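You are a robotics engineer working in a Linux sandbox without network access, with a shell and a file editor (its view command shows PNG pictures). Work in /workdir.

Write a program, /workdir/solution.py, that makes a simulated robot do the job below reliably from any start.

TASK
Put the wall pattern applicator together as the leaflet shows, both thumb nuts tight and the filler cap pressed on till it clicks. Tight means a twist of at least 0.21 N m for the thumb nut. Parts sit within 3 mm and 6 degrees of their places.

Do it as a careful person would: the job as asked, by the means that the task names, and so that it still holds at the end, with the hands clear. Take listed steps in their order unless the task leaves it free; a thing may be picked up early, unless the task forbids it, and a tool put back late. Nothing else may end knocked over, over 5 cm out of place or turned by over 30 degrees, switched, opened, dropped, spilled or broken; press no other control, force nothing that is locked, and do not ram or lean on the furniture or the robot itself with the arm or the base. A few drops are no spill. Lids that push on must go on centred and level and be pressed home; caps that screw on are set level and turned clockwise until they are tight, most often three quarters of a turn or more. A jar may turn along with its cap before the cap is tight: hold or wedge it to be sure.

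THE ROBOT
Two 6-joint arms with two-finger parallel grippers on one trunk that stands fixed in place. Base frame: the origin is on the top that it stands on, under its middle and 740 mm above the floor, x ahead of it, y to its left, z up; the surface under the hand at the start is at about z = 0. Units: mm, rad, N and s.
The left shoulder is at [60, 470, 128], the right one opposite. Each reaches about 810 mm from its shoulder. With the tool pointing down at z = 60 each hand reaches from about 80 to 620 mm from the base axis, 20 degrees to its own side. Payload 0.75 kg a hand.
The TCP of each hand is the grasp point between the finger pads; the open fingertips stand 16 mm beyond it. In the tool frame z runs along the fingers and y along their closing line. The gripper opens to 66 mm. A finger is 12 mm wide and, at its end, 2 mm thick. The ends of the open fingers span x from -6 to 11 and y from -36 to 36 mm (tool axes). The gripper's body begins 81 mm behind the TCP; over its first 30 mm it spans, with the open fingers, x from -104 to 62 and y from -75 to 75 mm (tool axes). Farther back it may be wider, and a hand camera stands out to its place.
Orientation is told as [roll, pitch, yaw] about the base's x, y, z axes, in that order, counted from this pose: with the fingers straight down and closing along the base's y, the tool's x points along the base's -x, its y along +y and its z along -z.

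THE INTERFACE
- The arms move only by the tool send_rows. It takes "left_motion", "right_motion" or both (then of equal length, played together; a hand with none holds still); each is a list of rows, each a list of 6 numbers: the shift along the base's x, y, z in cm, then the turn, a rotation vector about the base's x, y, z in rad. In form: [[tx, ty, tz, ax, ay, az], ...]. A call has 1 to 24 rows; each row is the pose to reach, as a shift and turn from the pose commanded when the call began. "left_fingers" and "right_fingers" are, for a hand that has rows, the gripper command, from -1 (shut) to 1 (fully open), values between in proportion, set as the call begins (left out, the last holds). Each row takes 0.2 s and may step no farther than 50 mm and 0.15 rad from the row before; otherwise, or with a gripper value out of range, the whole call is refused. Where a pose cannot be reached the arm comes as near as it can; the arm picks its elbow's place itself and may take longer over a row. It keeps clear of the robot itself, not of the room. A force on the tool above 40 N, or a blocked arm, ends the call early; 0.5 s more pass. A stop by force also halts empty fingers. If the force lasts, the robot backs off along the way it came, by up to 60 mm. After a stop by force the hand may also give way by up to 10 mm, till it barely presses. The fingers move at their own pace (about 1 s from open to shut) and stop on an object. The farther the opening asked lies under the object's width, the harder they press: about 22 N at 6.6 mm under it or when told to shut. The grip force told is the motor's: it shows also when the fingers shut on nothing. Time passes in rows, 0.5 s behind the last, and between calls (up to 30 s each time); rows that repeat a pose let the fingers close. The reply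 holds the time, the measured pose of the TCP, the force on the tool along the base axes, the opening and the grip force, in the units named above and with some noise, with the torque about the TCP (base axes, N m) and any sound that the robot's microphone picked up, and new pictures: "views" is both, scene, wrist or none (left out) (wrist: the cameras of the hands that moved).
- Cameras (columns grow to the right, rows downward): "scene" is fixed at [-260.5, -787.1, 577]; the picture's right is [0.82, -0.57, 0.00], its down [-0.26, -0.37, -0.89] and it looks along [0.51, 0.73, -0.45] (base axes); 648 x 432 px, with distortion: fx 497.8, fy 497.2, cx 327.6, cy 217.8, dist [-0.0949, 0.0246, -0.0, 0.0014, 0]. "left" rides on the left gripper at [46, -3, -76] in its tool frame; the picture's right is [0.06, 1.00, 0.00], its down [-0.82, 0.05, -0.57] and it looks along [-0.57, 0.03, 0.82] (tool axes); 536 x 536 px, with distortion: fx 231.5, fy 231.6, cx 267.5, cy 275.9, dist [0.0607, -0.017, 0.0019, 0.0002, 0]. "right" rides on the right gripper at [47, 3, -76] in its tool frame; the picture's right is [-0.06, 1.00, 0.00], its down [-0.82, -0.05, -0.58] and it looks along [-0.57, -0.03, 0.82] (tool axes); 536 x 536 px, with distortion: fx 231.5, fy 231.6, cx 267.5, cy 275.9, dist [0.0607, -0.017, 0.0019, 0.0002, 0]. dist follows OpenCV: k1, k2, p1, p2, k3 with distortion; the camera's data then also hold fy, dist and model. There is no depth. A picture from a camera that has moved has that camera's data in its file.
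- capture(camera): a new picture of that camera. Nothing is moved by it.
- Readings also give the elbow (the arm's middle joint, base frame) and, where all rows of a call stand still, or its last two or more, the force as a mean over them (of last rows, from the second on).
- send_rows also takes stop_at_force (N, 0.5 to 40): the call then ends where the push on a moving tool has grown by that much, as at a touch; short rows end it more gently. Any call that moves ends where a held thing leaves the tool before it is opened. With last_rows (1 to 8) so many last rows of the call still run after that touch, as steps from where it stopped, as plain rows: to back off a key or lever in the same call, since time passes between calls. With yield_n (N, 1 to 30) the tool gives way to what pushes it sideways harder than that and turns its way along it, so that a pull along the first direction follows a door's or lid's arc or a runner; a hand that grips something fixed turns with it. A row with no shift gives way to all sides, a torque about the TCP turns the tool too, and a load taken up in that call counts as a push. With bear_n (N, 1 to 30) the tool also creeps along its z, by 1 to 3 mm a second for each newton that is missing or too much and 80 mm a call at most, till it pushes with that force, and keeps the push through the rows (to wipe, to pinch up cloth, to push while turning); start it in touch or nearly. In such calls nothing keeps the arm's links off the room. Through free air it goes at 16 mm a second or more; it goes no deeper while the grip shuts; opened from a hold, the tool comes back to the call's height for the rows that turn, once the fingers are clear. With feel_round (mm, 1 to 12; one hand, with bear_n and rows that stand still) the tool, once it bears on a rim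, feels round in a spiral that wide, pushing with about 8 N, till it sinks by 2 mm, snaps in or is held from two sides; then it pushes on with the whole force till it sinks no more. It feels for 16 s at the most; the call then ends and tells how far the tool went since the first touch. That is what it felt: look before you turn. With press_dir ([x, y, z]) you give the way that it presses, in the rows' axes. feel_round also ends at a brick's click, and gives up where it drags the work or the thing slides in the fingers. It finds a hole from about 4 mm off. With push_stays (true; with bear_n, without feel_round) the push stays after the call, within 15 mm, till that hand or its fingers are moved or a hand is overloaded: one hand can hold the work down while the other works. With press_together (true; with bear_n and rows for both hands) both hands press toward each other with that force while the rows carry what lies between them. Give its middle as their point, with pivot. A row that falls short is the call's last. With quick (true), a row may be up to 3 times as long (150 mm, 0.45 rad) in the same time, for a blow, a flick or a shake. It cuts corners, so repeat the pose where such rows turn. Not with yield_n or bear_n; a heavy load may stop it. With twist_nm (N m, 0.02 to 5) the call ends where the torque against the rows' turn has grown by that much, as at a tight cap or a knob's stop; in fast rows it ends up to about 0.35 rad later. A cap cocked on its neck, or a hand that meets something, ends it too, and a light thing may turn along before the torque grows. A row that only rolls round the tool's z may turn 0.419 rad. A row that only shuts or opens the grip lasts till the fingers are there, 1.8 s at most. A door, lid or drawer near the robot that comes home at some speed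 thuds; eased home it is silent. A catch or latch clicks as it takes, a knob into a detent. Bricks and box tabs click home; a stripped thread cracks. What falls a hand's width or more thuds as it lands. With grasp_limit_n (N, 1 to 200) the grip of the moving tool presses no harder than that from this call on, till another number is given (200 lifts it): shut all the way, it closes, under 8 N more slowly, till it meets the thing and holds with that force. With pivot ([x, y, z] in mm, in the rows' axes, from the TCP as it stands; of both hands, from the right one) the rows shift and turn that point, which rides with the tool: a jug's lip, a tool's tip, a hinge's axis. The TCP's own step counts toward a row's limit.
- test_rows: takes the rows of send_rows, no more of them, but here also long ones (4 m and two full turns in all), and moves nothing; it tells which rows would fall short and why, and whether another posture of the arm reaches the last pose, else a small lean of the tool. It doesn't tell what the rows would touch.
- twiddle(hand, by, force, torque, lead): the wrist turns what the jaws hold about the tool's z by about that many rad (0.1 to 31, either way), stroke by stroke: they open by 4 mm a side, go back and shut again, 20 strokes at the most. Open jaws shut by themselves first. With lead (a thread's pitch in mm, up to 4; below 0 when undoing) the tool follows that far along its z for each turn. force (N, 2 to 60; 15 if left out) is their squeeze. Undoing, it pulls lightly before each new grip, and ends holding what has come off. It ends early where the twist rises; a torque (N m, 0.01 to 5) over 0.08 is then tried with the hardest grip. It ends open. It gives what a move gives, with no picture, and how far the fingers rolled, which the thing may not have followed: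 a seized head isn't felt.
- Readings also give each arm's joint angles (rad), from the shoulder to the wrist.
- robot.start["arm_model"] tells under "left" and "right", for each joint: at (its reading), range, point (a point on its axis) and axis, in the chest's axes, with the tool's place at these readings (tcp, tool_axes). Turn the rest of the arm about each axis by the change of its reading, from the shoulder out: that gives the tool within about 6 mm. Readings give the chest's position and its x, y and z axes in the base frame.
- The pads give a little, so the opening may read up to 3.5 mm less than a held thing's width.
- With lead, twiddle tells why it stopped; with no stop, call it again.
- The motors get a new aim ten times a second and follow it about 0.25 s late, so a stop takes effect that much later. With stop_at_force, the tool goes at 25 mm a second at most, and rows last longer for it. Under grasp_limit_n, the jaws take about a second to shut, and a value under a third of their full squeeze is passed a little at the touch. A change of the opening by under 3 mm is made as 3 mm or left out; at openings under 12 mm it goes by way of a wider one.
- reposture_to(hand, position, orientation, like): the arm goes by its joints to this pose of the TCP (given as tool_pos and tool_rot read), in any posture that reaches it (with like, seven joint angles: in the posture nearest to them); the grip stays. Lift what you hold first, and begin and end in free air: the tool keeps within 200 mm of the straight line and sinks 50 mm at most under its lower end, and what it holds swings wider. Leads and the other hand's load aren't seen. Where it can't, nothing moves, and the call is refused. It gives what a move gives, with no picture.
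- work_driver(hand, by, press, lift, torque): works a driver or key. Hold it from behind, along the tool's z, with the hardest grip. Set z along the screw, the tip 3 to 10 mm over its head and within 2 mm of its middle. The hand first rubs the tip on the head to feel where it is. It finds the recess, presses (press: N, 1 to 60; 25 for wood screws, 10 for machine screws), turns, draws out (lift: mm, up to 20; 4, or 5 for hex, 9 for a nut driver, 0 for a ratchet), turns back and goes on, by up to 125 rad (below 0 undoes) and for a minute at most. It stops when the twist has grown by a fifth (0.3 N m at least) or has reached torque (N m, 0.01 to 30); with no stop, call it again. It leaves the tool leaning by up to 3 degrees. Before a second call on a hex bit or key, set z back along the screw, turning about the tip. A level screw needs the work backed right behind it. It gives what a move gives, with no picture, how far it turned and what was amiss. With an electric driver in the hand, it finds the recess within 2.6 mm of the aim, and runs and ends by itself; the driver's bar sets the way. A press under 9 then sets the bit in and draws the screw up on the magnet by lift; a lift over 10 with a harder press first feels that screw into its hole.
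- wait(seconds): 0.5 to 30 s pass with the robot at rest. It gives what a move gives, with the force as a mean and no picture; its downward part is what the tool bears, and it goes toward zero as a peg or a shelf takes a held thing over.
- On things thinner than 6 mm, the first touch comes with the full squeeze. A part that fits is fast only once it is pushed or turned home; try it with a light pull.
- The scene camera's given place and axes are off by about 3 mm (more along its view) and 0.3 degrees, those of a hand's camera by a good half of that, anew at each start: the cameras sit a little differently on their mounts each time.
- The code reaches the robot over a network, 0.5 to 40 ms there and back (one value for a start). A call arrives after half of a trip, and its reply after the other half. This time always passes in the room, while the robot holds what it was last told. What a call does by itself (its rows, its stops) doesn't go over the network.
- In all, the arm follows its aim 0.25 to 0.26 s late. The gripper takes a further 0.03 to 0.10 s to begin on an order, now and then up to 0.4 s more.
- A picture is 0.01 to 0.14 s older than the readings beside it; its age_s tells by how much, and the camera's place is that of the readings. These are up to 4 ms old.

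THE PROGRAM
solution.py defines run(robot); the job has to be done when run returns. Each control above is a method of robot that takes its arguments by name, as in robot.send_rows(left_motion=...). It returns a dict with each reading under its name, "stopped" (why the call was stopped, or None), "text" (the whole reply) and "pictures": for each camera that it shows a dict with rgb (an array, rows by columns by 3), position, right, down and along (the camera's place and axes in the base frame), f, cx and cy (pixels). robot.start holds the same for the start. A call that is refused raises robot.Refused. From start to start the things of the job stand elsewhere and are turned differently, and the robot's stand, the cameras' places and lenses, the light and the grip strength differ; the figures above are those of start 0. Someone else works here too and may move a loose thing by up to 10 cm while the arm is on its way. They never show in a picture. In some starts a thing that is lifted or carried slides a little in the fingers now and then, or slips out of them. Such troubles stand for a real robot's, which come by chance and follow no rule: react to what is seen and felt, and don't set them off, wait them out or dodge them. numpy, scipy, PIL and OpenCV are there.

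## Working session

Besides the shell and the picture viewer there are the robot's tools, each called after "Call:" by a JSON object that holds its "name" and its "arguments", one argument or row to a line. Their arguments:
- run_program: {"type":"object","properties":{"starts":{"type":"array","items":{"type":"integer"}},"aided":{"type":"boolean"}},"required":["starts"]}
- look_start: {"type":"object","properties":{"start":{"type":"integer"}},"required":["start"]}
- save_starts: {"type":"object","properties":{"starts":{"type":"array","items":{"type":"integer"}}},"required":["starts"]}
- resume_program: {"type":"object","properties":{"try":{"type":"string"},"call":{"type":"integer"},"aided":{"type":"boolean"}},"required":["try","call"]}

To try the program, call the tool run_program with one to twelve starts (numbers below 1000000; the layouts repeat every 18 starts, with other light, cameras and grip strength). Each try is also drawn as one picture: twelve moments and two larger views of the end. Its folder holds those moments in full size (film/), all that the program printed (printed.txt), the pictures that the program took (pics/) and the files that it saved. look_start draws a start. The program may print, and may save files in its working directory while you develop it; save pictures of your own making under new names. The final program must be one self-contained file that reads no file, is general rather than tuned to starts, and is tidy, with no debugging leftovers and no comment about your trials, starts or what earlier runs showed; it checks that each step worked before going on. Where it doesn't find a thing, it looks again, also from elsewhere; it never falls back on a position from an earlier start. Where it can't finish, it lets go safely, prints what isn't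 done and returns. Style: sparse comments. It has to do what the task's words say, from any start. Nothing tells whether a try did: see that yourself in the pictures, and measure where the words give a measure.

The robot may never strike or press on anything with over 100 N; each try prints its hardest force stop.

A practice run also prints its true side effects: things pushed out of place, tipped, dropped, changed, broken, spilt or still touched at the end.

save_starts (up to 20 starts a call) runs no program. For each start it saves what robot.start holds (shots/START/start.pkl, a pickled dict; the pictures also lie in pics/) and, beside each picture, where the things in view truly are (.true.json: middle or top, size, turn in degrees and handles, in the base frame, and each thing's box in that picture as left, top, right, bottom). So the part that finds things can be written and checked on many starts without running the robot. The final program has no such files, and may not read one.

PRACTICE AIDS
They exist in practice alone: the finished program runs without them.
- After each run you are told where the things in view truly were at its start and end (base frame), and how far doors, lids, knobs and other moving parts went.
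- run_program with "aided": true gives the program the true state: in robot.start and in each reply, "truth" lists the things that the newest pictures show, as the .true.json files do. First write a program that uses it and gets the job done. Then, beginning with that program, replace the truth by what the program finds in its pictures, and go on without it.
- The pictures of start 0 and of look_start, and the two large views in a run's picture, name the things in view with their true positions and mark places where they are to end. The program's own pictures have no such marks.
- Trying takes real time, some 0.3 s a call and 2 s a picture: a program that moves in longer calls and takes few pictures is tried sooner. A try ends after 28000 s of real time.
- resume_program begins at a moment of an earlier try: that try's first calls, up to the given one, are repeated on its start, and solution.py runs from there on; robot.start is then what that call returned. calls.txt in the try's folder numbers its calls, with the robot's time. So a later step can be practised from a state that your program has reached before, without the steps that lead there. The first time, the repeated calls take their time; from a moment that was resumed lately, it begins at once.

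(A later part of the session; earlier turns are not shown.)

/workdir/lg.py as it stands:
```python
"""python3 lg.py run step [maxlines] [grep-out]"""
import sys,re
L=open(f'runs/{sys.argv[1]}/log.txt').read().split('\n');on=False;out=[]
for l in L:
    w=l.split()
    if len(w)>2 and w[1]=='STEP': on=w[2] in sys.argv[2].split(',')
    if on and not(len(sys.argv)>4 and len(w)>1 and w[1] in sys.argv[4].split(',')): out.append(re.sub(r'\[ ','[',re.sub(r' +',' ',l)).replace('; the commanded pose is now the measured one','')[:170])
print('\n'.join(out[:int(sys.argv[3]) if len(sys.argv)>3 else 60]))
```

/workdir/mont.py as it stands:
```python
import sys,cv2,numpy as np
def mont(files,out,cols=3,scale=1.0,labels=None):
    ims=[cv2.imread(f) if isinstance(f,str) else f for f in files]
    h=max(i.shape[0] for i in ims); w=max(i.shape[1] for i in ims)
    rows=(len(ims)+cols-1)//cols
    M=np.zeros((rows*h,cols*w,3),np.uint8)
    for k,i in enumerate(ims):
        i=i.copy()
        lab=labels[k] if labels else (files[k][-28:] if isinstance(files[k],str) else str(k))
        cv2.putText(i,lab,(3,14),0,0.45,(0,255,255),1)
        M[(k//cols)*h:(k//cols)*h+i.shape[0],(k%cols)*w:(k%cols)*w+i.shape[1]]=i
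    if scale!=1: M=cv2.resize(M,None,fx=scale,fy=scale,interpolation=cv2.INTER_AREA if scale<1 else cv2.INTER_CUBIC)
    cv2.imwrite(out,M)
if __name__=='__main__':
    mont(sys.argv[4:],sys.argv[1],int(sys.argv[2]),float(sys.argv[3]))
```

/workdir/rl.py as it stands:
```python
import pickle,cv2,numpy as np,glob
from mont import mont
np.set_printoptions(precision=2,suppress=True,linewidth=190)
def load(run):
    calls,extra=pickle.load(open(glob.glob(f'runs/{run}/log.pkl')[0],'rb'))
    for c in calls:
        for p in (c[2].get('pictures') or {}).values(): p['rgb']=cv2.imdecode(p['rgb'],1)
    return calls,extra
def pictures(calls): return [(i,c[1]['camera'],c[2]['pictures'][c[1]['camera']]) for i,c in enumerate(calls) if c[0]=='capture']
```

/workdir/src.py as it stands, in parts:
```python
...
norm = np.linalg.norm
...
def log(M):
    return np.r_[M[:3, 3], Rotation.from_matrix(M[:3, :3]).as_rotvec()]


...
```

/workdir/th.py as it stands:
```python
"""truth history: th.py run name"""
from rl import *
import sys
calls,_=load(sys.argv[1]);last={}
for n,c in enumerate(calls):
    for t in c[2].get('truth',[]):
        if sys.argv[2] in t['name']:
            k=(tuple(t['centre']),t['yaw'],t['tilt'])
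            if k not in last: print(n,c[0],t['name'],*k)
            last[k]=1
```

```bash
cd /workdir && python3 lg.py 028_start219 13 70 | tail -32; python3 lg.py 028_start219 14 40
```

```text
592 STEP 13 thumb nut t 1127.70
592 plan thumb nut True right [-0. 0. -1.] 0.00 [235.94 -25.5 80. ] [0. 0. 1.]
597 pick thumb nut score 0.81/132 [0.43 -1.62 1.96 0. -0.02 -0.02]
597 last 0.91 65 [338.96 -208.27 1.97] thumb nut [341.0, -210.0, 8.0] yaw 22.0 tilt 0
597 plan thumb nut True right [-0. 0. -1.] 0.00 [235.94 -25.5 80. ] [0. 0. 1.]
604 gripped 26.90 24.20 [-0.56 -0.81 -0.11 0. -0. -0. ] [1.1 1.8 3.9]
607 load thumb nut score 0.86/44 [0.22 -0.05 0.1 0.01 0.17 -0. ]
607 frame score 0.97/96 [0.53 -0.76 -1.57 0.06 -0.21 0.17]
611 aligned [-0.36 -0.31 0.74] [0.55 -0.84 -0.54]
612 entered [0.06 -0.45 8.24 0.86 -1.11 -0.56] [-0.1 1.1 2.9]
613 entered [0.33 0.2 5.04 0.86 -1.11 -0.57] [0.6 1. 3.5]
615 stroke 2.60 [0.09 -0.1 8.06] 26.50 False None
620 stroke 7.99 [0.3 0.26 9.76] 26.50 False None
624 stroke 13.35 [0.4 0.57 9.66] 26.90 False None
628 stroke 18.72 [0.41 0.79 9.46] 27.20 False None
632 stroke 24.10 [-0.03 -0.17 9.35] 26.50 False None
636 stroke 29.48 [0.67 0.64 9.66] 26.50 False None
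640 stroke 34.86 [0.21 0.04 9.65] 26.90 False None
644 stroke 37.77 [0.44 0.19 9.74] 27.20 True stopped in row 14 (right hand): the torque grew by the amount asked
652 tight 0.30 ['fingers rolled: 1.204', 'strokes: 3'] [-3.75 4.25 -1. ] thumb nut [239.0, -26.0, 88.0] yaw 31.0 tilt 0
652 stroke 39.03 [-3.75 4.25 -1. ] 66.00 False None
653 TROUBLE thumb nut stopped in row 1 (right hand): the held thing left the tool
653 FAILED thumb nut stopped in row 1 (right hand): the held thing left the tool
656 STEP 14 filler cap t 1306.70
656 plan filler cap True right [0.34 0. -0.94] 0.93 [381.75 31.98 56. ] [0. 0. 1.]
660 pick filler cap score 0.73/83 [-0.14 0.62 3.12 0.54 -0.49 4.2 ]
660 last 0.41 41 [97.49 -320.33 3.14] filler cap [100.0, -321.0, 8.0] yaw -66.0 tilt 0
660 plan filler cap True right [0.33 0. -0.94] 0.93 [381.75 31.98 56. ] [0. 0. 1.]
667 gripped 26.90 24.10 [-0.86 -0.62 0.04 -0. 0. -0. ] [0.1 0.6 5.2]
671 slide? filler cap score 0.93/28 [0.04 0.09 2.26 -0.02 -2.51 -0.06]
671 load filler cap score 0.37/35 [0.03 0.07 0.18 0. -0. -0.04]
671 frame score 0.93/75 [-1.31 0.17 0.64 -0.06 -0.06 0.12]
676 aligned [-0.48 0.05 -0.66] [-0.25 0.12 -0.08]
677 entered [-0.51 -0.35 6.64 -0.05 0.44 -0.06] [0.8 2.7 5.6]
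678 entered [-0.71 -0.47 6.56 -0.14 0.52 -0.06] [-0.2 -0.3 6.3]
683 aligned [-0.34 0.13 -1.58] [-0.06 0.17 0.15]
684 entered [-0.13 -0.49 6.72 0.08 0.34 0.17] [1.6 3.6 1.4]
685 entered [-0.76 -0.58 6.35 0.01 0.61 0.22] [1.3 2.3 5.7]
686 felt [-1.71 -1.1 6.12 0.39 1.11 -0.94] [0.1 -1.2 2.9] ['the right tool went since the first touch: [-0.3, 0.9, -0.1]']
686 entered [-1.71 -1.1 6.12 0.39 1.11 -0.94] [0.1 -1.2 2.9]
691 aligned [0.51 -0.16 1.84] [-0.27 -0.07 0.17]
692 entered [-0.39 -0.54 6.26 -0.27 0.28 0.27] [0.8 2.1 4.9]
693 entered [-0.92 -0.73 5.99 -0.36 0.44 0.36] [0.5 0.7 7.8]
698 aligned [0.2 -0.42 -0.78] [-0.09 0.13 -0.12]
699 entered [-0.18 -0.88 6.13 -0.08 0.32 -0.08] [1.5 1.4 2.6]
700 entered [-1.18 -0.69 6.06 -0.07 0.6 -0.16] [1. 1.6 6.4]
703 slide? filler cap score 0.85/40 [0.07 0. 1.7 0.01 0.89 0. ]
703 load filler cap score 0.85/40 [0.07 0. 1.7 0.01 0.89 0. ]
703 frame score 0.77/69 [-1.74 -0.12 0.56 -0.08 -0.03 0.26]
710 aligned [0.13 -0.52 3.03] [-0.05 1.09 0.59]
711 entered [-0.59 -0.51 8.7 -0.06 1.86 0.41] [0.8 3. 5.7]
712 entered [-1. -0.62 8.31 -0.03 1.9 0.5 ] [1. 2.4 6.9]
717 aligned [-0.42 0.41 -0.24] [-0.06 -0.18 0.69]
718 entered [-1.54 -0.92 7.62 -0.27 0.28 0.76] [0.5 0. 10.5]
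719 entered [-1.61 -0.95 7.65 -0.37 0.52 0.83] [-1.6 -1.2 11.7]
720 felt [-3.12 -0.9 7.38 -0.73 -0.08 1.79] [-2.1 0.5 9. ] ['the right tool went since the first touch: [1.1, 1.3, -0.2]']
720 entered [-3.12 -0.9 7.38 -0.73 -0.08 1.79] [-2.1 0.5 9. ]
721 TROUBLE filler cap it does not go in
726 slide? filler cap score 0.85/40 [0.13 0. 0.21 0. 0.06 -0. ]
726 load filler cap score 0.85/40 [0.13 0. 0.21 0. 0.06 -0. ]
728 put 3.62 [1.2 -4.7 7.9]
731 plan filler cap True left [-0.17 0. -0.98] 0.08 [381.75 31.98 56. ] [0. 0. 1.]
738 pick filler cap score 0.76/109 [3.94 -0.05 0.58 -3.22 0.41 -0.06]
```

```bash
cd /workdir && grep -H " tight " runs/02[78]_start*/log.txt | sed 's/runs.//;s/.log.txt//' | cut -c1-230; python3 - <<'E'
from rl import *
calls,_=load('028_start219')
for n in range(643,657):
    c=calls[n];r=c[2]
    if c[0]=='capture': continue
    print(n,c[0],{k:(v if 'motion' not in k else len(v)) for k,v in c[1].items()},r['right_tool_pos'],r['right_joint angles'][6],r['right_gripper_width'],r['right_gripper_force'],r['right_moment'],r['right_contact_force'],[(t['centre'],t['yaw']) for t in r.get('truth',[]) if t['name']=='thumb nut' and t['centre'][1]<50])
print(calls[652][2]['text'])
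E
```

```text
027_start198:531 tight 0.30 ['fingers rolled: 0.14', 'strokes: 2', 'stopped: the twist at the wrist rose to the torque asked for'] [0.38 0.09 7.98] thumb nut [289.0, 187.0, 88.0] yaw 85.0 tilt 0
027_start198:628 tight 0.30 ['fingers rolled: 0.506', 'strokes: 2', 'stopped: the twist at the wrist rose to the torque asked for'] [-2.02 -2.34  6.68] thumb nut [288.0, -27.0, 88.0] yaw 75.0 tilt 0
027_start205:761 tight 0.30 ['fingers rolled: 0.524', 'strokes: 2', 'stopped: the twist at the wrist rose to the torque asked for'] [3.94 0.05 9.01] thumb nut [239.0, 236.0, 88.0] yaw -13.0 tilt 0
027_start206:585 tight 0.30 ['fingers rolled: 0.524', 'strokes: 2', 'stopped: the twist at the wrist rose to the torque asked for'] [-0.17  0.04  5.89] thumb nut [288.0, 188.0, 88.0] yaw 52.0 tilt 0
027_start206:665 tight 0.30 ['fingers rolled: 0.506', 'strokes: 2', 'stopped: the twist at the wrist rose to the torque asked for'] [ 0.94 -0.93  9.67] thumb nut [289.0, -27.0, 88.0] yaw -171.0 tilt 0
027_start210:579 tight 0.30 ['fingers rolled: 0.681', 'strokes: 2', 'stopped: the twist at the wrist rose to the torque asked for'] [-0.19  0.71  7.04] thumb nut [289.0, 188.0, 88.0] yaw -15.0 tilt 0
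027_start210:644 tight 0.30 ['fingers rolled: 0.524', 'strokes: 2', 'stopped: the twist at the wrist rose to the torque asked for'] [-0.06 -0.08  8.15] thumb nut [289.0, -27.0, 88.0] yaw -134.0 tilt 0
028_start217:592 tight 0.30 ['fingers rolled: 0.506', 'strokes: 2', 'stopped: the twist at the wrist rose to the torque asked for'] [0.25 1.96 7.58] thumb nut [289.0, 137.0, 88.0] yaw 52.0 tilt 0
028_start217:686 tight 0.30 ['fingers rolled: 0.698', 'strokes: 2', 'stopped: the twist at the wrist rose to the torque asked for'] [-1.17 -1.09  5.14] thumb nut [288.0, -77.0, 88.0] yaw -169.0 tilt 0
028_start218:706 tight 0.30 ['fingers rolled: 0.506', 'strokes: 2', 'stopped: the twist at the wrist rose to the torque asked for'] [-0.12  0.3   6.5 ] thumb nut [290.0, 87.0, 88.0] yaw 154.0 tilt 0
028_start218:772 tight 0.30 ['fingers rolled: 0.506', 'strokes: 2', 'stopped: the twist at the wrist rose to the torque asked for'] [-1.11 -0.23  5.79] thumb nut [288.0, -127.0, 88.0] yaw -35.0 tilt 0
028_start219:589 tight 0.30 ['fingers rolled: 0.698', 'strokes: 2', 'stopped: the twist at the wrist rose to the torque asked for'] [-0.71  1.    7.26] thumb nut [239.0, 187.0, 88.0] yaw -142.0 tilt 0
028_start219:652 tight 0.30 ['fingers rolled: 1.204', 'strokes: 3'] [-3.75  4.25 -1.  ] thumb nut [239.0, -26.0, 88.0] yaw 31.0 tilt 0
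028_start220:536 tight 0.30 ['fingers rolled: 0.733', 'strokes: 2', 'stopped: the twist at the wrist rose to the torque asked for'] [0.17 0.95 9.06] thumb nut [289.0, 188.0, 88.0] yaw 131.0 tilt 0
028_start220:608 tight 0.30 ['fingers rolled: 0.524', 'strokes: 2', 'stopped: the twist at the wrist rose to the torque asked for'] [-0.3  -0.64  8.06] thumb nut [289.0, -27.0, 88.0] yaw 151.0 tilt 0
028_start221:632 tight 0.30 ['stops so far: 5, the hardest at 49 N', 'fingers rolled: 0.14', 'strokes: 2', 'stopped: the twist at the wrist rose to the torque asked for'] [0.17 0.48 8.18] thumb nut [290.0, 187.0, 88.0] yaw -61.0 t
028_start221:695 tight 0.30 ['stops so far: 5, the hardest at 49 N', 'fingers rolled: 0.227', 'strokes: 2', 'stopped: the twist at the wrist rose to the torque asked for'] [0.01 0.23 9.13] thumb nut [289.0, -27.0, 88.0] yaw -166.0
028_start223:547 tight 0.30 ['fingers rolled: 0.803', 'strokes: 2', 'stopped: the twist at the wrist rose to the torque asked for'] [ 1.9  -1.03  6.22] thumb nut [239.0, 237.0, 88.0] yaw -177.0 tilt 0
028_start223:609 tight 0.30 ['fingers rolled: 0.75', 'strokes: 2', 'stopped: the twist at the wrist rose to the torque asked for'] [-5.33 -4.02  6.38] thumb nut [239.0, 24.0, 88.0] yaw -31.0 tilt 0
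028_start225:687 tight 0.30 ['fingers rolled: 0.14', 'strokes: 2', 'stopped: the twist at the wrist rose to the torque asked for'] [-0.64 -0.51  8.15] thumb nut [239.0, 38.0, 88.0] yaw -83.0 tilt 0
028_start225:747 tight 0.30 ['fingers rolled: 0.436', 'strokes: 2', 'stopped: the twist at the wrist rose to the torque asked for'] [-0.13 -0.84  6.83] thumb nut [238.0, -177.0, 88.0] yaw -44.0 tilt 0
028_start227:614 tight 0.30 ['stops so far: 1, the hardest at 44 N', 'fingers rolled: 1.204', 'strokes: 2'] [ 2.88 11.43  4.79] thumb nut [240.0, 238.0, 88.0] yaw -103.0 tilt 0
028_start227:632 tight 0.28 ['stops so far: 1, the hardest at 44 N', 'fingers rolled: 0.227', 'strokes: 2', 'stopped: the twist at the wrist rose to the torque asked for'] [-0.77  4.17  6.6 ] thumb nut [240.0, 237.0, 88.0] yaw -10
028_start227:698 tight 0.30 ['stops so far: 1, the hardest at 44 N', 'fingers rolled: 0.96', 'strokes: 2', 'stopped: the twist at the wrist rose to the torque asked for'] [-3.87 -8.42  8.78] thumb nut [239.0, 24.0, 88.0] yaw 151.0
028_start230:591 tight 0.30 ['fingers rolled: 1.204', 'strokes: 2'] [4.33 3.02 8.02] thumb nut [290.0, 187.0, 88.0] yaw 8.0 tilt 0
028_start230:608 tight 0.28 ['fingers rolled: 0.209', 'strokes: 2', 'stopped: the twist at the wrist rose to the torque asked for'] [-0.02  0.26  0.22] thumb nut [289.0, 187.0, 88.0] yaw 13.0 tilt 0
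028_start230:678 tight 0.30 ['fingers rolled: 0.698', 'strokes: 2', 'stopped: the twist at the wrist rose to the torque asked for'] [ 0.94 -1.11  3.42] thumb nut [288.0, -27.0, 88.0] yaw -21.0 tilt 0
028_start232:622 tight 0.30 ['stops so far: 8, the hardest at 54 N', 'fingers rolled: 0.14', 'strokes: 2', 'stopped: the twist at the wrist rose to the torque asked for'] [ 1.37 -1.79  9.12] thumb nut [290.0, 286.0, 88.0] yaw -16.
028_start232:712 tight 0.30 ['stops so far: 8, the hardest at 54 N', 'fingers rolled: 0.524', 'strokes: 2', 'stopped: the twist at the wrist rose to the torque asked for'] [ 0.3  -0.19  2.46] thumb nut [289.0, 73.0, 88.0] yaw 103.
643 send_rows {'right_motion': 1, 'right_fingers': -1.0} [239.1, -26.4, 103.5] -2.693 27.2 23.9 [-0.09, -0.09, -0.04] [-1.0, -0.3, 0.4] [([240.0, -27.0, 88.0], -143.0)]
644 send_rows {'twist_nm': 0.12, 'right_motion': 24} [239.2, -26.2, 103.4] 0.209 27.2 24.0 [0.03, 0.18, -0.21] [-0.7, 0.6, 0.3] [([240.0, -27.0, 88.0], 52.0)]
645 send_rows {'right_motion': 1} [239.2, -26.2, 103.4] 0.206 27.2 24.1 [0.02, 0.14, -0.09] [-0.2, 0.8, 1.3] [([240.0, -27.0, 88.0], 52.0)]
646 send_rows {'right_motion': 1, 'right_fingers': 0.21212121212121215} [239.7, -26.4, 103.4] 0.204 40.1 0.1 [0.01, 0.05, 0.01] [-0.6, 0.2, 0.4] [([240.0, -27.0, 88.0], 52.0)]
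647 send_rows {'right_motion': 4} [240.1, -25.6, 103.5] -0.998 40.1 0.0 [-0.03, 0.0, -0.05] [0.6, 2.0, 1.5] [([240.0, -27.0, 88.0], 52.0)]
648 send_rows {'right_motion': 10} [236.5, -24.8, 103.8] -1.004 40.1 0.0 [-0.04, 0.04, -0.02] [0.5, 2.3, 0.6] [([240.0, -27.0, 88.0], 52.0)]
649 send_rows {'right_motion': 10} [239.8, -26.9, 108.1] -1.0 40.1 0.0 [-0.05, -0.01, -0.04] [0.0, 1.4, 1.2] [([240.0, -27.0, 88.0], 52.0)]
650 send_rows {'right_motion': 10} [239.2, -26.1, 102.6] -0.998 40.1 0.1 [0.01, 0.02, -0.03] [-0.4, 0.4, 1.4] [([240.0, -27.0, 88.0], 52.0)]
651 send_rows {'right_motion': 1, 'right_fingers': -1.0} [239.0, -26.3, 101.5] -1.002 26.5 24.5 [-0.03, -0.09, 0.05] [0.2, 1.0, 4.2] [([239.0, -27.0, 88.0], 52.0)]
652 twiddle {'hand': 'right', 'by': 1.2, 'force': 60, 'torque': 0.3, 'lead': 1.0} [233.9, -24.2, 92.6] 0.262 66.0 0.1 [-0.02, 0.0, 0.03] [1.0, 2.0, 1.7] [([239.0, -26.0, 88.0], 31.0)]
653 send_rows {'right_motion': 1, 'right_fingers': 0.21212121212121215} [234.8, -24.6, 93.0] 0.265 40.1 0.0 [0.09, 0.08, 0.03] [0.6, -0.6, 1.7] [([239.0, -27.0, 88.0], 31.0)]
654 send_rows {'right_motion': 1} [234.9, -24.6, 93.0] 0.265 40.1 0.1 [0.08, 0.09, 0.03] [0.2, 0.0, 0.8] [([239.0, -27.0, 88.0], 31.0)]
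655 send_rows {'right_motion': 1, 'right_fingers': 0.4575757575757575} [236.0, -25.4, 93.3] 0.265 47.9 0.0 [-0.04, -0.03, -0.01] [0.0, -1.5, -0.6] [([239.0, -27.0, 88.0], 31.0)]
656 send_rows {'right_motion': 6} [234.9, -25.3, 126.3] 0.265 47.9 0.0 [0.04, 0.01, 0.01] [0.2, -0.3, -1.5] [([239.0, -27.0, 88.0], 31.0)]
t: 1301.9
left_tool_pos: [255.2, 559.9, 302.7]
left_tool_rot: [-0.004, -0.031, 0.396]
left_contact_force: [0.0, -1.6, 0.5]
left_mean force: [0.08, -0.26, 0.01]
left_moment: [0.01, 0.0, 0.01]
left_gripper_width: 34.3
left_gripper_force: 0.1
left_joint angles: [-0.436, -0.463, 0.0, 1.765, 0.005, 1.808, -0.04]
left_elbow: [-12.7, 436.0, 423.1]
right_tool_pos: [233.9, -24.2, 92.6]
right_tool_rot: [-0.023, 0.007, 0.949]
right_contact_force: [1.0, 2.0, 1.7]
right_mean force: [1.02, 1.27, 0.87]
right_moment: [-0.02, 0.0, 0.03]
right_gripper_width: 66.0
right_gripper_force: 0.1
right_joint angles: [1.208, 0.476, 0.0, 1.347, -0.021, 1.33, 0.262]
right_elbow: [128.0, -292.0, 367.1]
chest position: [-0.0, 0.2, 127.8]
chest axes: [[1.0, 0.0, 0.0], [0.0, 1.0, 0.0], [0.0, 0.0, 1.0]]
fingers rolled: 1.204
strokes: 3
```

```bash
cd /workdir && cat > m24.py <<'E'
import pickle,glob,sys,numpy as np
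for f in sorted(glob.glob('runs/%s_start*/log.pkl'%sys.argv[1])):
    calls,_=pickle.load(open(f,'rb'))
    def yaw(n,s):
        while 'truth' not in calls[n][2] or calls[n][0]=='capture': n-=1
        p=np.array(calls[n][2][s+'_tool_pos']);T=[t for t in calls[n][2]['truth'] if t['name']=='thumb nut' and np.linalg.norm(t['centre']-p)<50]
        return T[0]['yaw'] if T else np.nan
    for n,c in enumerate(calls):
        if c[0]=='twiddle':
            s=c[1]['hand'];m=max(k for k in range(n) if 'twist_nm' in calls[k][1]);r=calls[m][2]
            d=lambda a,b:(a-b+180)%360-180
            T=[l for l in c[2]['text'].split('\n') if l.startswith(('fingers r','stopped'))]
            print(f[5:17],n,s[0],'grip %.0f'%r[s+'_gripper_force'],'Mz at stop %.2f'%r[s+'_moment'][2],'relax %d'%d(yaw(m,s),yaw(m+2,s)),'before %d'%d(yaw(m,s),yaw(n-1,s)),'after %d'%d(yaw(m,s),yaw(n,s)),'later %d'%d(yaw(m,s),yaw(n+2,s)),T[0][-5:],len(T)>1,'t %.0f'%(c[2]['t']-calls[n-1][2]['t']),np.round(np.array(c[2][s+'_tool_pos'])-calls[n-1][2][s+'_tool_pos']))
E
python3 m24.py '02[78]' 2>&1 | tail -40
```

```text
027_start198 531 l grip 33 Mz at stop -0.15 relax 0 before 0 after 26 later 26  0.14 True t 14 [-1. -0.  0.]
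027_start198 628 r grip 33 Mz at stop -0.17 relax 0 before 0 after 19 later 19 0.506 True t 14 [ 1. -1.  0.]
027_start205 761 l grip 33 Mz at stop -0.16 relax 0 before 0 after 19 later 19 0.524 True t 30 [ 3. -2.  2.]
027_start206 585 l grip 33 Mz at stop -0.12 relax 0 before 0 after 29 later 29 0.524 True t 14 [-0.  0. -0.]
027_start206 665 r grip 33 Mz at stop -0.12 relax -1 before -1 after 20 later 20 0.506 True t 19 [ 1. -1. -0.]
027_start210 579 l grip 28 Mz at stop -0.21 relax 0 before 0 after 20 later 20 0.681 True t 16 [-1. -0. -0.]
027_start210 644 r grip 28 Mz at stop -0.16 relax 0 before 0 after 19 later 19 0.524 True t 42 [ 0. -0.  0.]
028_start217 592 l grip 26 Mz at stop -0.15 relax 0 before 0 after 19 later 19 0.506 True t 14 [-2.  1. -0.]
028_start217 686 r grip 25 Mz at stop -0.13 relax -1 before -1 after 22 later 22 0.698 True t 14 [ 1. -2. -3.]
028_start218 706 l grip 33 Mz at stop -0.14 relax 0 before 0 after 23 later 23 0.506 True t 14 [ 0. -0. -0.]
028_start218 772 r grip 33 Mz at stop -0.12 relax 0 before 0 after 33 later 33 0.506 True t 15 [-0. -1. -0.]
028_start219 589 l grip 24 Mz at stop -0.16 relax 0 before 0 after 23 later 23 0.698 True t 15 [-2. -0.  0.]
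028_start219 652 r grip 24 Mz at stop -0.21 relax 0 before 0 after 21 later 21 1.204 False t 46 [-5.  2. -9.]
028_start220 536 l grip 33 Mz at stop -0.15 relax 0 before 0 after 19 later 19 0.733 True t 15 [-0.  1.  1.]
028_start220 608 r grip 33 Mz at stop -0.17 relax 0 before 0 after 25 later 25 0.524 True t 15 [ 1. -1.  1.]
028_start221 632 l grip 33 Mz at stop -0.15 relax 0 before 0 after 27 later 27  0.14 True t 13 [-0.  1.  0.]
028_start221 695 r grip 33 Mz at stop -0.14 relax 0 before 0 after 29 later 29 0.227 True t 14 [-0. -0.  0.]
028_start223 547 l grip 31 Mz at stop -0.17 relax 0 before 0 after 21 later 21 0.803 True t 15 [-2.  1.  0.]
028_start223 609 r grip 31 Mz at stop -0.21 relax 0 before 0 after 17 later 17  0.75 True t 16 [-3. -5. -2.]
028_start225 687 r grip 33 Mz at stop -0.07 relax 0 before 0 after 27 later 27  0.14 True t 14 [-0.  0. -0.]
028_start225 747 r grip 33 Mz at stop -0.19 relax 0 before 0 after 19 later 19 0.436 True t 14 [ 1. -1. -0.]
028_start227 614 l grip 21 Mz at stop -0.13 relax -1 before 0 after 13 later 13 1.204 False t 41 [-8.  8. -3.]
028_start227 632 l grip 22 Mz at stop -0.24 relax 0 before 0 after 2 later 2 0.227 True t 13 [-3.  0.  0.]
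028_start227 698 r grip 22 Mz at stop -0.17 relax 0 before 0 after 23 later 23  0.96 True t 17 [ 1. -8.  0.]
028_start230 591 l grip 33 Mz at stop -0.07 relax 0 before 0 after 19 later 19 1.204 False t 9 [-2.  4.  0.]
028_start230 608 l grip 33 Mz at stop -0.24 relax -1 before -1 after 5 later 5 0.209 True t 43 [ 0.  0. -7.]
028_start230 678 r grip 32 Mz at stop -0.16 relax 0 before 0 after 22 later 22 0.698 True t 15 [ 0. -1. -1.]
028_start232 622 l grip 32 Mz at stop -0.24 relax 0 before 0 after 14 later 14  0.14 True t 29 [ 3. -0.  2.]
028_start232 712 l grip 32 Mz at stop -0.18 relax -1 before -1 after 22 later 22 0.524 True t 36 [ 0.  0. -6.]
```

```bash
cd /workdir && python3 th.py 028_start219 "filler" | awk '$1>660 && $1<725' | head -24; python3 sh.py 028_start219 660 671 703 -c 3 -s 450 -r 90
```

```text
667 send_rows filler cap (99.0, -321.0, 8.0) -66.0 0
668 send_rows filler cap (101.0, -321.0, 33.0) -66.0 0
669 send_rows filler cap (349.0, 6.0, 125.0) 175.0 3
670 send_rows filler cap (387.0, 29.0, 84.0) 160.0 1
672 send_rows filler cap (386.0, 28.0, 72.0) 160.0 1
673 send_rows filler cap (386.0, 29.0, 75.0) 160.0 1
674 send_rows filler cap (385.0, 30.0, 68.0) 160.0 1
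675 send_rows filler cap (385.0, 29.0, 68.0) 160.0 1
676 send_rows filler cap (385.0, 29.0, 69.0) 160.0 2
677 send_rows filler cap (385.0, 29.0, 66.0) 160.0 1
678 send_rows filler cap (385.0, 30.0, 66.0) 160.0 1
679 send_rows filler cap (386.0, 30.0, 75.0) 160.0 1
680 send_rows filler cap (383.0, 33.0, 74.0) 160.0 1
681 send_rows filler cap (385.0, 29.0, 67.0) 160.0 1
682 send_rows filler cap (384.0, 29.0, 68.0) 160.0 1
685 send_rows filler cap (385.0, 30.0, 65.0) 160.0 1
686 send_rows filler cap (385.0, 30.0, 66.0) 158.0 1
687 send_rows filler cap (384.0, 30.0, 66.0) 160.0 1
688 send_rows filler cap (381.0, 31.0, 74.0) 160.0 2
690 send_rows filler cap (387.0, 28.0, 72.0) 159.0 1
691 send_rows filler cap (387.0, 28.0, 72.0) 160.0 2
692 send_rows filler cap (385.0, 29.0, 66.0) 160.0 2
694 send_rows filler cap (378.0, 30.0, 73.0) 161.0 1
695 send_rows filler cap (381.0, 34.0, 83.0) 161.0 0
```

View /workdir/v/a.png

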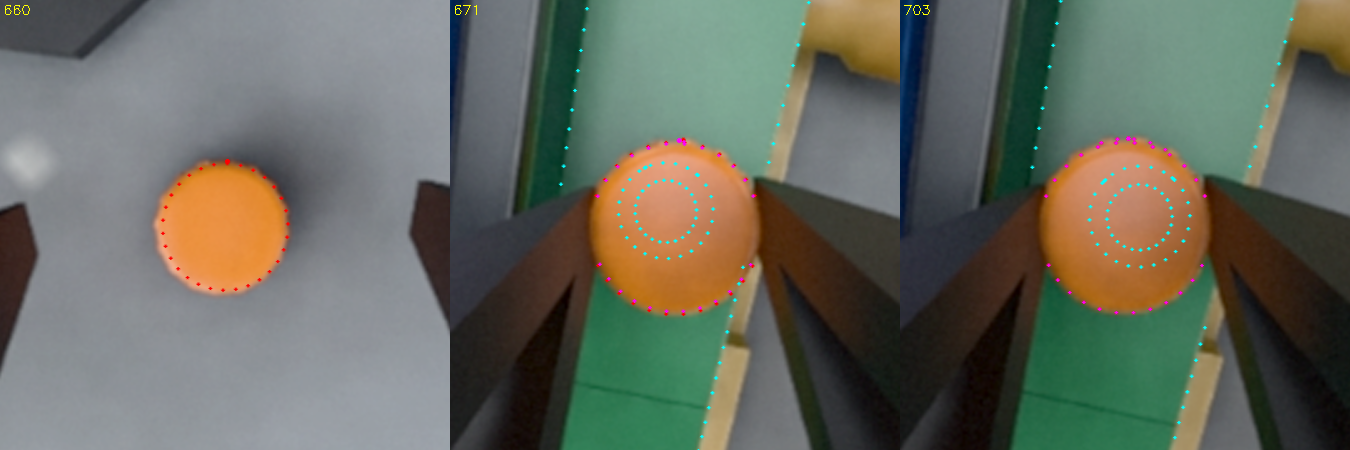

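```bash
cd /workdir && for f in runs/02[78]_start*; do r=$(basename $f); [ -f $f/log.txt ] && grep -q "STEP 14" $f/log.txt && { echo == $r; python3 lg.py $r 14 60 plan,aligned,gripped,press,truth,frame | grep -vE "STEP" | head -9 | cut -c1-120; }; done 2>&1 | head -130
```

```text
== 027_start198
635 pick filler cap score 0.75/111 [-1. -0.93 0.37 0.26 2.1 10.17]
635 last 0.88 56 [579.14 -43.86 0.39] filler cap [584.0, -39.0, 8.0] yaw -50.0 tilt 0
647 slide? filler cap score 0.84/38 [-0.45 0.03 -0.04 -0.07 1.44 -0. ]
647 load filler cap score 0.76/38 [-0.11 -0.01 -0.18 -0.02 0.61 0. ]
655 entered [-0.16 0.26 8.36 0.62 -0.18 0.09] [2.3 3.5 0.1]
656 entered [-0.35 0.15 7.89 0.91 -0.3 0.12] [-0.3 4.5 4. ]
661 entered [-0.52 0.27 7.5 0.11 -0.13 -0.21] [-2.1 -0.9 5.9]
662 entered [-0.53 0.17 2.74 0.11 -0.26 -0.14] [-0.7 -0.4 4.3]
663 sunk [-0.46 0.05 2.66 0.03 -0.3 -0.2 ] [-1.4 -0.2 5.2]
== 027_start206
672 pick filler cap score 0.69/110 [-2.47 2.53 2.31 0.45 1.72 -0.01]
672 last 0.80 55 [205.53 -209.88 2.33] filler cap [202.0, -212.0, 8.0] yaw -52.0 tilt 0
682 slide? filler cap score 0.83/36 [0.09 -0.05 -0.83 -0.02 -4.39 -0. ]
682 load filler cap score 0.75/36 [-0.07 -0.02 -0.1 -0.01 0.26 -0. ]
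690 entered [-0.68 -0.32 3.43 0.15 -0.07 0.79] [4.5 6.3 0.6]
691 sunk [-0.67 -0.28 2.74 0.23 -0.16 0.76] [3.9 7.8 1. ]
695 seen filler cap score 0.76/46 [-0.04 -0.02 2.6 -0.38 1.25 -0. ]
710 seen filler cap score 0.70/40 [-0.21 -0.24 1.31 0.16 0.12 0. ]

== 027_start210
651 pick filler cap score 0.60/111 [-1.01 -0.25 2.26 2.03 2.07 6.49]
651 last 0.84 55 [364.42 -127.1 2.28] filler cap [359.0, -128.0, 8.0] yaw -159.0 tilt 0
661 slide? filler cap score 0.69/36 [0.06 -0.1 -0.18 0.01 -0.99 -0. ]
661 load filler cap score 0.68/37 [0.01 -0.09 -0.02 -0.01 0.15 -0. ]
668 entered [-0.3 -0.72 2.7 0.44 0.18 0.64] [2.2 3.7 -0.1]
669 sunk [-0.3 -0.82 2.8 0.44 0.18 0.64] [3.2 3.9 0. ]
673 seen filler cap score 0.64/50 [-0.15 -0.1 2.14 -0.49 0.98 -0. ]
691 seen filler cap score 0.65/55 [-0.32 -0.3 1.29 0.35 0.24 -0. ]

== 027_start214
321 TROUBLE filler cap there is no room for the hand
321 TROUBLE filler cap there is no room for the hand
321 TROUBLE filler cap there is no room for the hand
321 TROUBLE filler cap there is no room for the hand
321 TROUBLE filler cap there is no room for the hand
321 TROUBLE filler cap there is no room for the hand
321 TROUBLE filler cap there is no room for the hand
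321 TROUBLE filler cap there is no room for the hand
321 FAILED filler cap there is no room for the hand
== 028_start217
693 pick filler cap score 0.82/109 [0.18 -0.25 2.66 3.7 1.72 -6.63]
693 last 0.78 54 [145.9 -78.09 2.69] filler cap [151.0, -76.0, 8.0] yaw -43.0 tilt 0
704 slide? filler cap score 0.81/36 [0.87 -0.07 -1. 0.01 4.14 0. ]
704 load filler cap score 0.81/36 [0.87 -0.07 -1. 0.01 4.14 0. ]
710 entered [-0.53 -0.28 6.72 0.89 0.35 0.37] [1.8 2.5 2.7]
711 entered [-0.62 -0.21 4.42 0.95 0.35 0.38] [0.9 1.9 1.1]
712 sunk [-0.4 -0.15 3. 0.95 0.46 0.41] [-1. 1.4 4.1]
716 seen filler cap score 0.64/55 [0.2 -0.3 1.72 -0.57 -0.1 -0. ]
730 seen filler cap score 0.65/55 [0.05 -0.75 2.77 0.35 0.01 -0. ]
== 028_start218
779 pick filler cap score 0.83/109 [-1.4 -0.45 3.36 0.29 1.12 0.01]
779 last 0.78 54 [517.92 -398.47 3.38] filler cap [520.0, -392.0, 8.0] yaw 30.0 tilt 0
789 slide? filler cap score 0.81/37 [-1.37 0.02 1.07 0.01 -5.39 -0. ]
789 load filler cap score 0.74/35 [-0.15 0.01 -0.12 0.02 0.03 -0. ]
795 entered [-0.34 0.46 3.98 0.15 0.03 -0.15] [1.5 2.9 1.1]
796 sunk [-0.29 0.45 3.57 0.13 -0.08 -0.14] [0.9 3. 4.8]
797 more [-0.25 0.45 3.56 0.1 -0.19 -0.13] [1.2 2.6 6.9]
798 more [-0.06 0.48 3.43 0.05 -0.47 -0.11] [-0.1 1.7 9.2]
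802 seen filler cap score 0.67/54 [-0.72 0.36 4.15 0.2 -0.58 0. ]
== 028_start219
660 pick filler cap score 0.73/83 [-0.14 0.62 3.12 0.54 -0.49 4.2 ]
660 last 0.41 41 [97.49 -320.33 3.14] filler cap [100.0, -321.0, 8.0] yaw -66.0 tilt 0
671 slide? filler cap score 0.93/28 [0.04 0.09 2.26 -0.02 -2.51 -0.06]
671 load filler cap score 0.37/35 [0.03 0.07 0.18 0. -0. -0.04]
677 entered [-0.51 -0.35 6.64 -0.05 0.44 -0.06] [0.8 2.7 5.6]
678 entered [-0.71 -0.47 6.56 -0.14 0.52 -0.06] [-0.2 -0.3 6.3]
684 entered [-0.13 -0.49 6.72 0.08 0.34 0.17] [1.6 3.6 1.4]
685 entered [-0.76 -0.58 6.35 0.01 0.61 0.22] [1.3 2.3 5.7]
686 felt [-1.71 -1.1 6.12 0.39 1.11 -0.94] [0.1 -1.2 2.9] ['the right tool went since the first touch: [-0.3, 0.9, -0.1]
== 028_start220
615 pick filler cap score 0.65/111 [0.05 -0.44 -0.23 0.03 0.05 6.86]
615 last 0.62 56 [618.32 -48.8 -0.22] filler cap [624.0, -49.0, 8.0] yaw -54.0 tilt 0
625 slide? filler cap score 0.78/32 [-2.61 0. 0.98 0.05 1.73 -0. ]
625 load filler cap score 0.78/32 [-2.61 0. 0.98 0.05 1.73 -0. ]
633 entered [-0.55 -0.76 7.52 -0.09 -0.91 -0.09] [-1.2 -3. 6.4]
634 entered [-0.61 -1.08 7.23 -0.19 -1. 0.08] [-2.8 -4.5 7.5]
641 entered [-0.43 -0.57 6.78 0.1 -1.17 -0.09] [-1.5 -2.8 7.7]
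642 entered [-1.05 -0.8 2.2 -0.07 -0.99 -0.08] [-1.9 -1.4 3.8]
643 sunk [-1.05 -0.8 2.2 -0.07 -0.99 -0.08] [-2.6 -2.8 3.3]
== 028_start221
705 pick filler cap score 0.80/110 [-0.63 0.59 2.61 0.17 0.06 10.01]
705 last 0.69 55 [270.86 -107.51 2.64] filler cap [270.0, -107.0, 8.0] yaw 139.0 tilt 0
717 slide? filler cap score 0.89/36 [0.25 0.02 -0.74 -0.03 1.74 0. ]
717 load filler cap score 0.89/36 [0.25 0.02 -0.74 -0.03 1.74 0. ]
722 entered [-0.22 0.36 6.79 -0.25 0.11 -0.44] [1.4 -1.2 1. ]
723 entered [-0.18 0.46 4.59 -0.37 0.11 -0.44] [1.3 -1.3 0.6]
724 sunk [-0.41 0.41 2.79 -0.48 0.11 -0.45] [0.9 -1.8 3.6]
728 seen filler cap score 0.78/54 [0.13 0.13 2.25 1.18 -0.13 -0. ]
742 seen filler cap score 0.82/55 [0.4 0.39 1.65 0.76 1.51 -0. ]
== 028_start223
619 pick filler cap score 0.70/110 [-0.97 1.17 0.29 -0.71 2.17 0.07]
619 last 0.67 55 [234.01 -145.13 0.3 ] filler cap [235.0, -145.0, 8.0] yaw -99.0 tilt 0
634 slide? filler cap score 0.73/37 [0.43 0.02 -0.77 0. 7.19 -0. ]
634 load filler cap score 0.73/37 [0.43 0.02 -0.77 0. 7.19 -0. ]
640 entered [0.17 0.57 3.39 -0.34 0.05 -0.1 ] [-0.2 0.9 1.7]
641 sunk [-0.43 0.33 2.19 -0.45 0.08 -0.09] [0.4 -0.3 3.1]
645 seen filler cap score 0.57/46 [0.3 -0.07 1.85 0.99 0.43 -0. ]
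656 seen filler cap score 0.76/55 [0.47 0.04 2.08 0.64 1.45 0. ]

== 028_start225
754 pick filler cap score 0.83/108 [-0.81 0.15 1.43 2.59 0.71 6.77]
754 last 0.81 53 [272.96 -289.11 1.46] filler cap [279.0, -288.0, 8.0] yaw 69.0 tilt 0
764 slide? filler cap score 0.84/37 [-1.39 0. 1.12 -0.02 -5.34 -0. ]
764 load filler cap score 0.84/37 [-1.39 0. 1.12 -0.02 -5.34 -0. ]
769 entered [-0.69 -0.62 5.68 0.57 0.19 -0.17] [-0.6 0.8 7.3]
770 entered [-0.64 -0.45 5.66 0.67 0.13 -0.17] [-1.5 -0.8 10.6]
775 entered [-0.37 -0.37 6.31 0.37 -0.15 0.19] [-1.9 -1.2 4.8]
776 entered [-0.32 -0.2 5.59 0.47 -0.2 0.25] [-1.4 0.4 10.9]
777 felt [-2.51 -0.01 5.3 0.27 -1.46 -1.45] [3.4 -1.6 7.8] ['the right tool went since the first touch: [-2.1, 1.2, -0.4
== 028_start227
708 pick filler cap score 0.45/108 [-0.63 1.58 -0.64 -6.21 0.88 6.88]
708 last 0.44 54 [259.64 -87.32 -0.62] filler cap [263.0, -87.0, 8.0] yaw -73.0 tilt 0
708 TROUBLE filler cap it is not where it was
719 found filler cap 0.87 [260.6 -86.89 8.01] [0. -0. 1.] filler cap [263.0, -87.0, 8.0] yaw -73.0 tilt 0
726 pick filler cap score 0.65/110 [-0.82 -0.06 1.22 -3.56 0.71 9.95]
726 last 0.57 54 [259.79 -86.95 1.23] filler cap [263.0, -87.0, 8.0] yaw -73.0 tilt 0
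735 slide? filler cap score 0.78/37 [-0.93 0.02 1.26 -0.01 1.07 -0. ]
735 load filler cap score 0.70/37 [-0.08 0.03 0.13 0.03 0.05 0. ]
740 entered [-0.19 -0.61 3.9 -0.15 0.03 0.6 ] [0.7 0.8 1. ]
== 028_start230
685 pick filler cap score 0.78/110 [-1.84 -0.41 0.79 0.04 0.1 -0.01]
685 last 0.85 55 [311.86 -219.64 0.79] filler cap [313.0, -217.0, 8.0] yaw -106.0 tilt 0
696 slide? filler cap score 0.76/37 [-0.41 0.02 0.14 -0.04 3.09 0. ]
696 load filler cap score 0.69/36 [-0.19 -0.03 -0.27 0. 0.62 -0. ]
701 entered [-0.07 -0.38 2.56 0.2 0.08 0. ] [0.8 4.5 3.4]
702 sunk [-0.26 -0.39 2.45 0.28 0.16 0.05] [1.2 4.9 5.2]
706 seen filler cap score 0.77/48 [-0.37 -0.08 2.37 -0.99 0.34 0. ]
719 TROUBLE filler cap out of reach
719 FAILED filler cap out of reach
```

```bash
cd /workdir && cat > m25.py <<'E'
from rl import *
ims=[]
for run,ns in ('028_start227',(706,708,735)),('028_start221',(703,705,717)),('028_start225',(752,754,764)):
    calls,(LOG,_)=load(run)
    for n in ns:
        while calls[n][0]!='capture': n-=1
        im=list(calls[n][2]['pictures'].values())[0]['rgb'];h=cv2.cvtColor(im,cv2.COLOR_RGB2HSV)
        m=((h[...,0]>5)&(h[...,0]<15)&(h[...,1]>130)&(h[...,2]>120)).astype('u1');k,L,s,c=cv2.connectedComponentsWithStats(m);i=1+s[1:,4].argmax();r=max(s[i,2:4])*.65;c=c[i];sc=200/r
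        ims.append(cv2.warpAffine(im[:,:,::-1].copy(),np.array([[sc,0,200-c[0]*sc],[0,sc,200-c[1]*sc]]),(400,400),flags=cv2.INTER_CUBIC))
mont(ims,'v/a.png',3)
E
python3 m25.py
```

```text
(no output)
```

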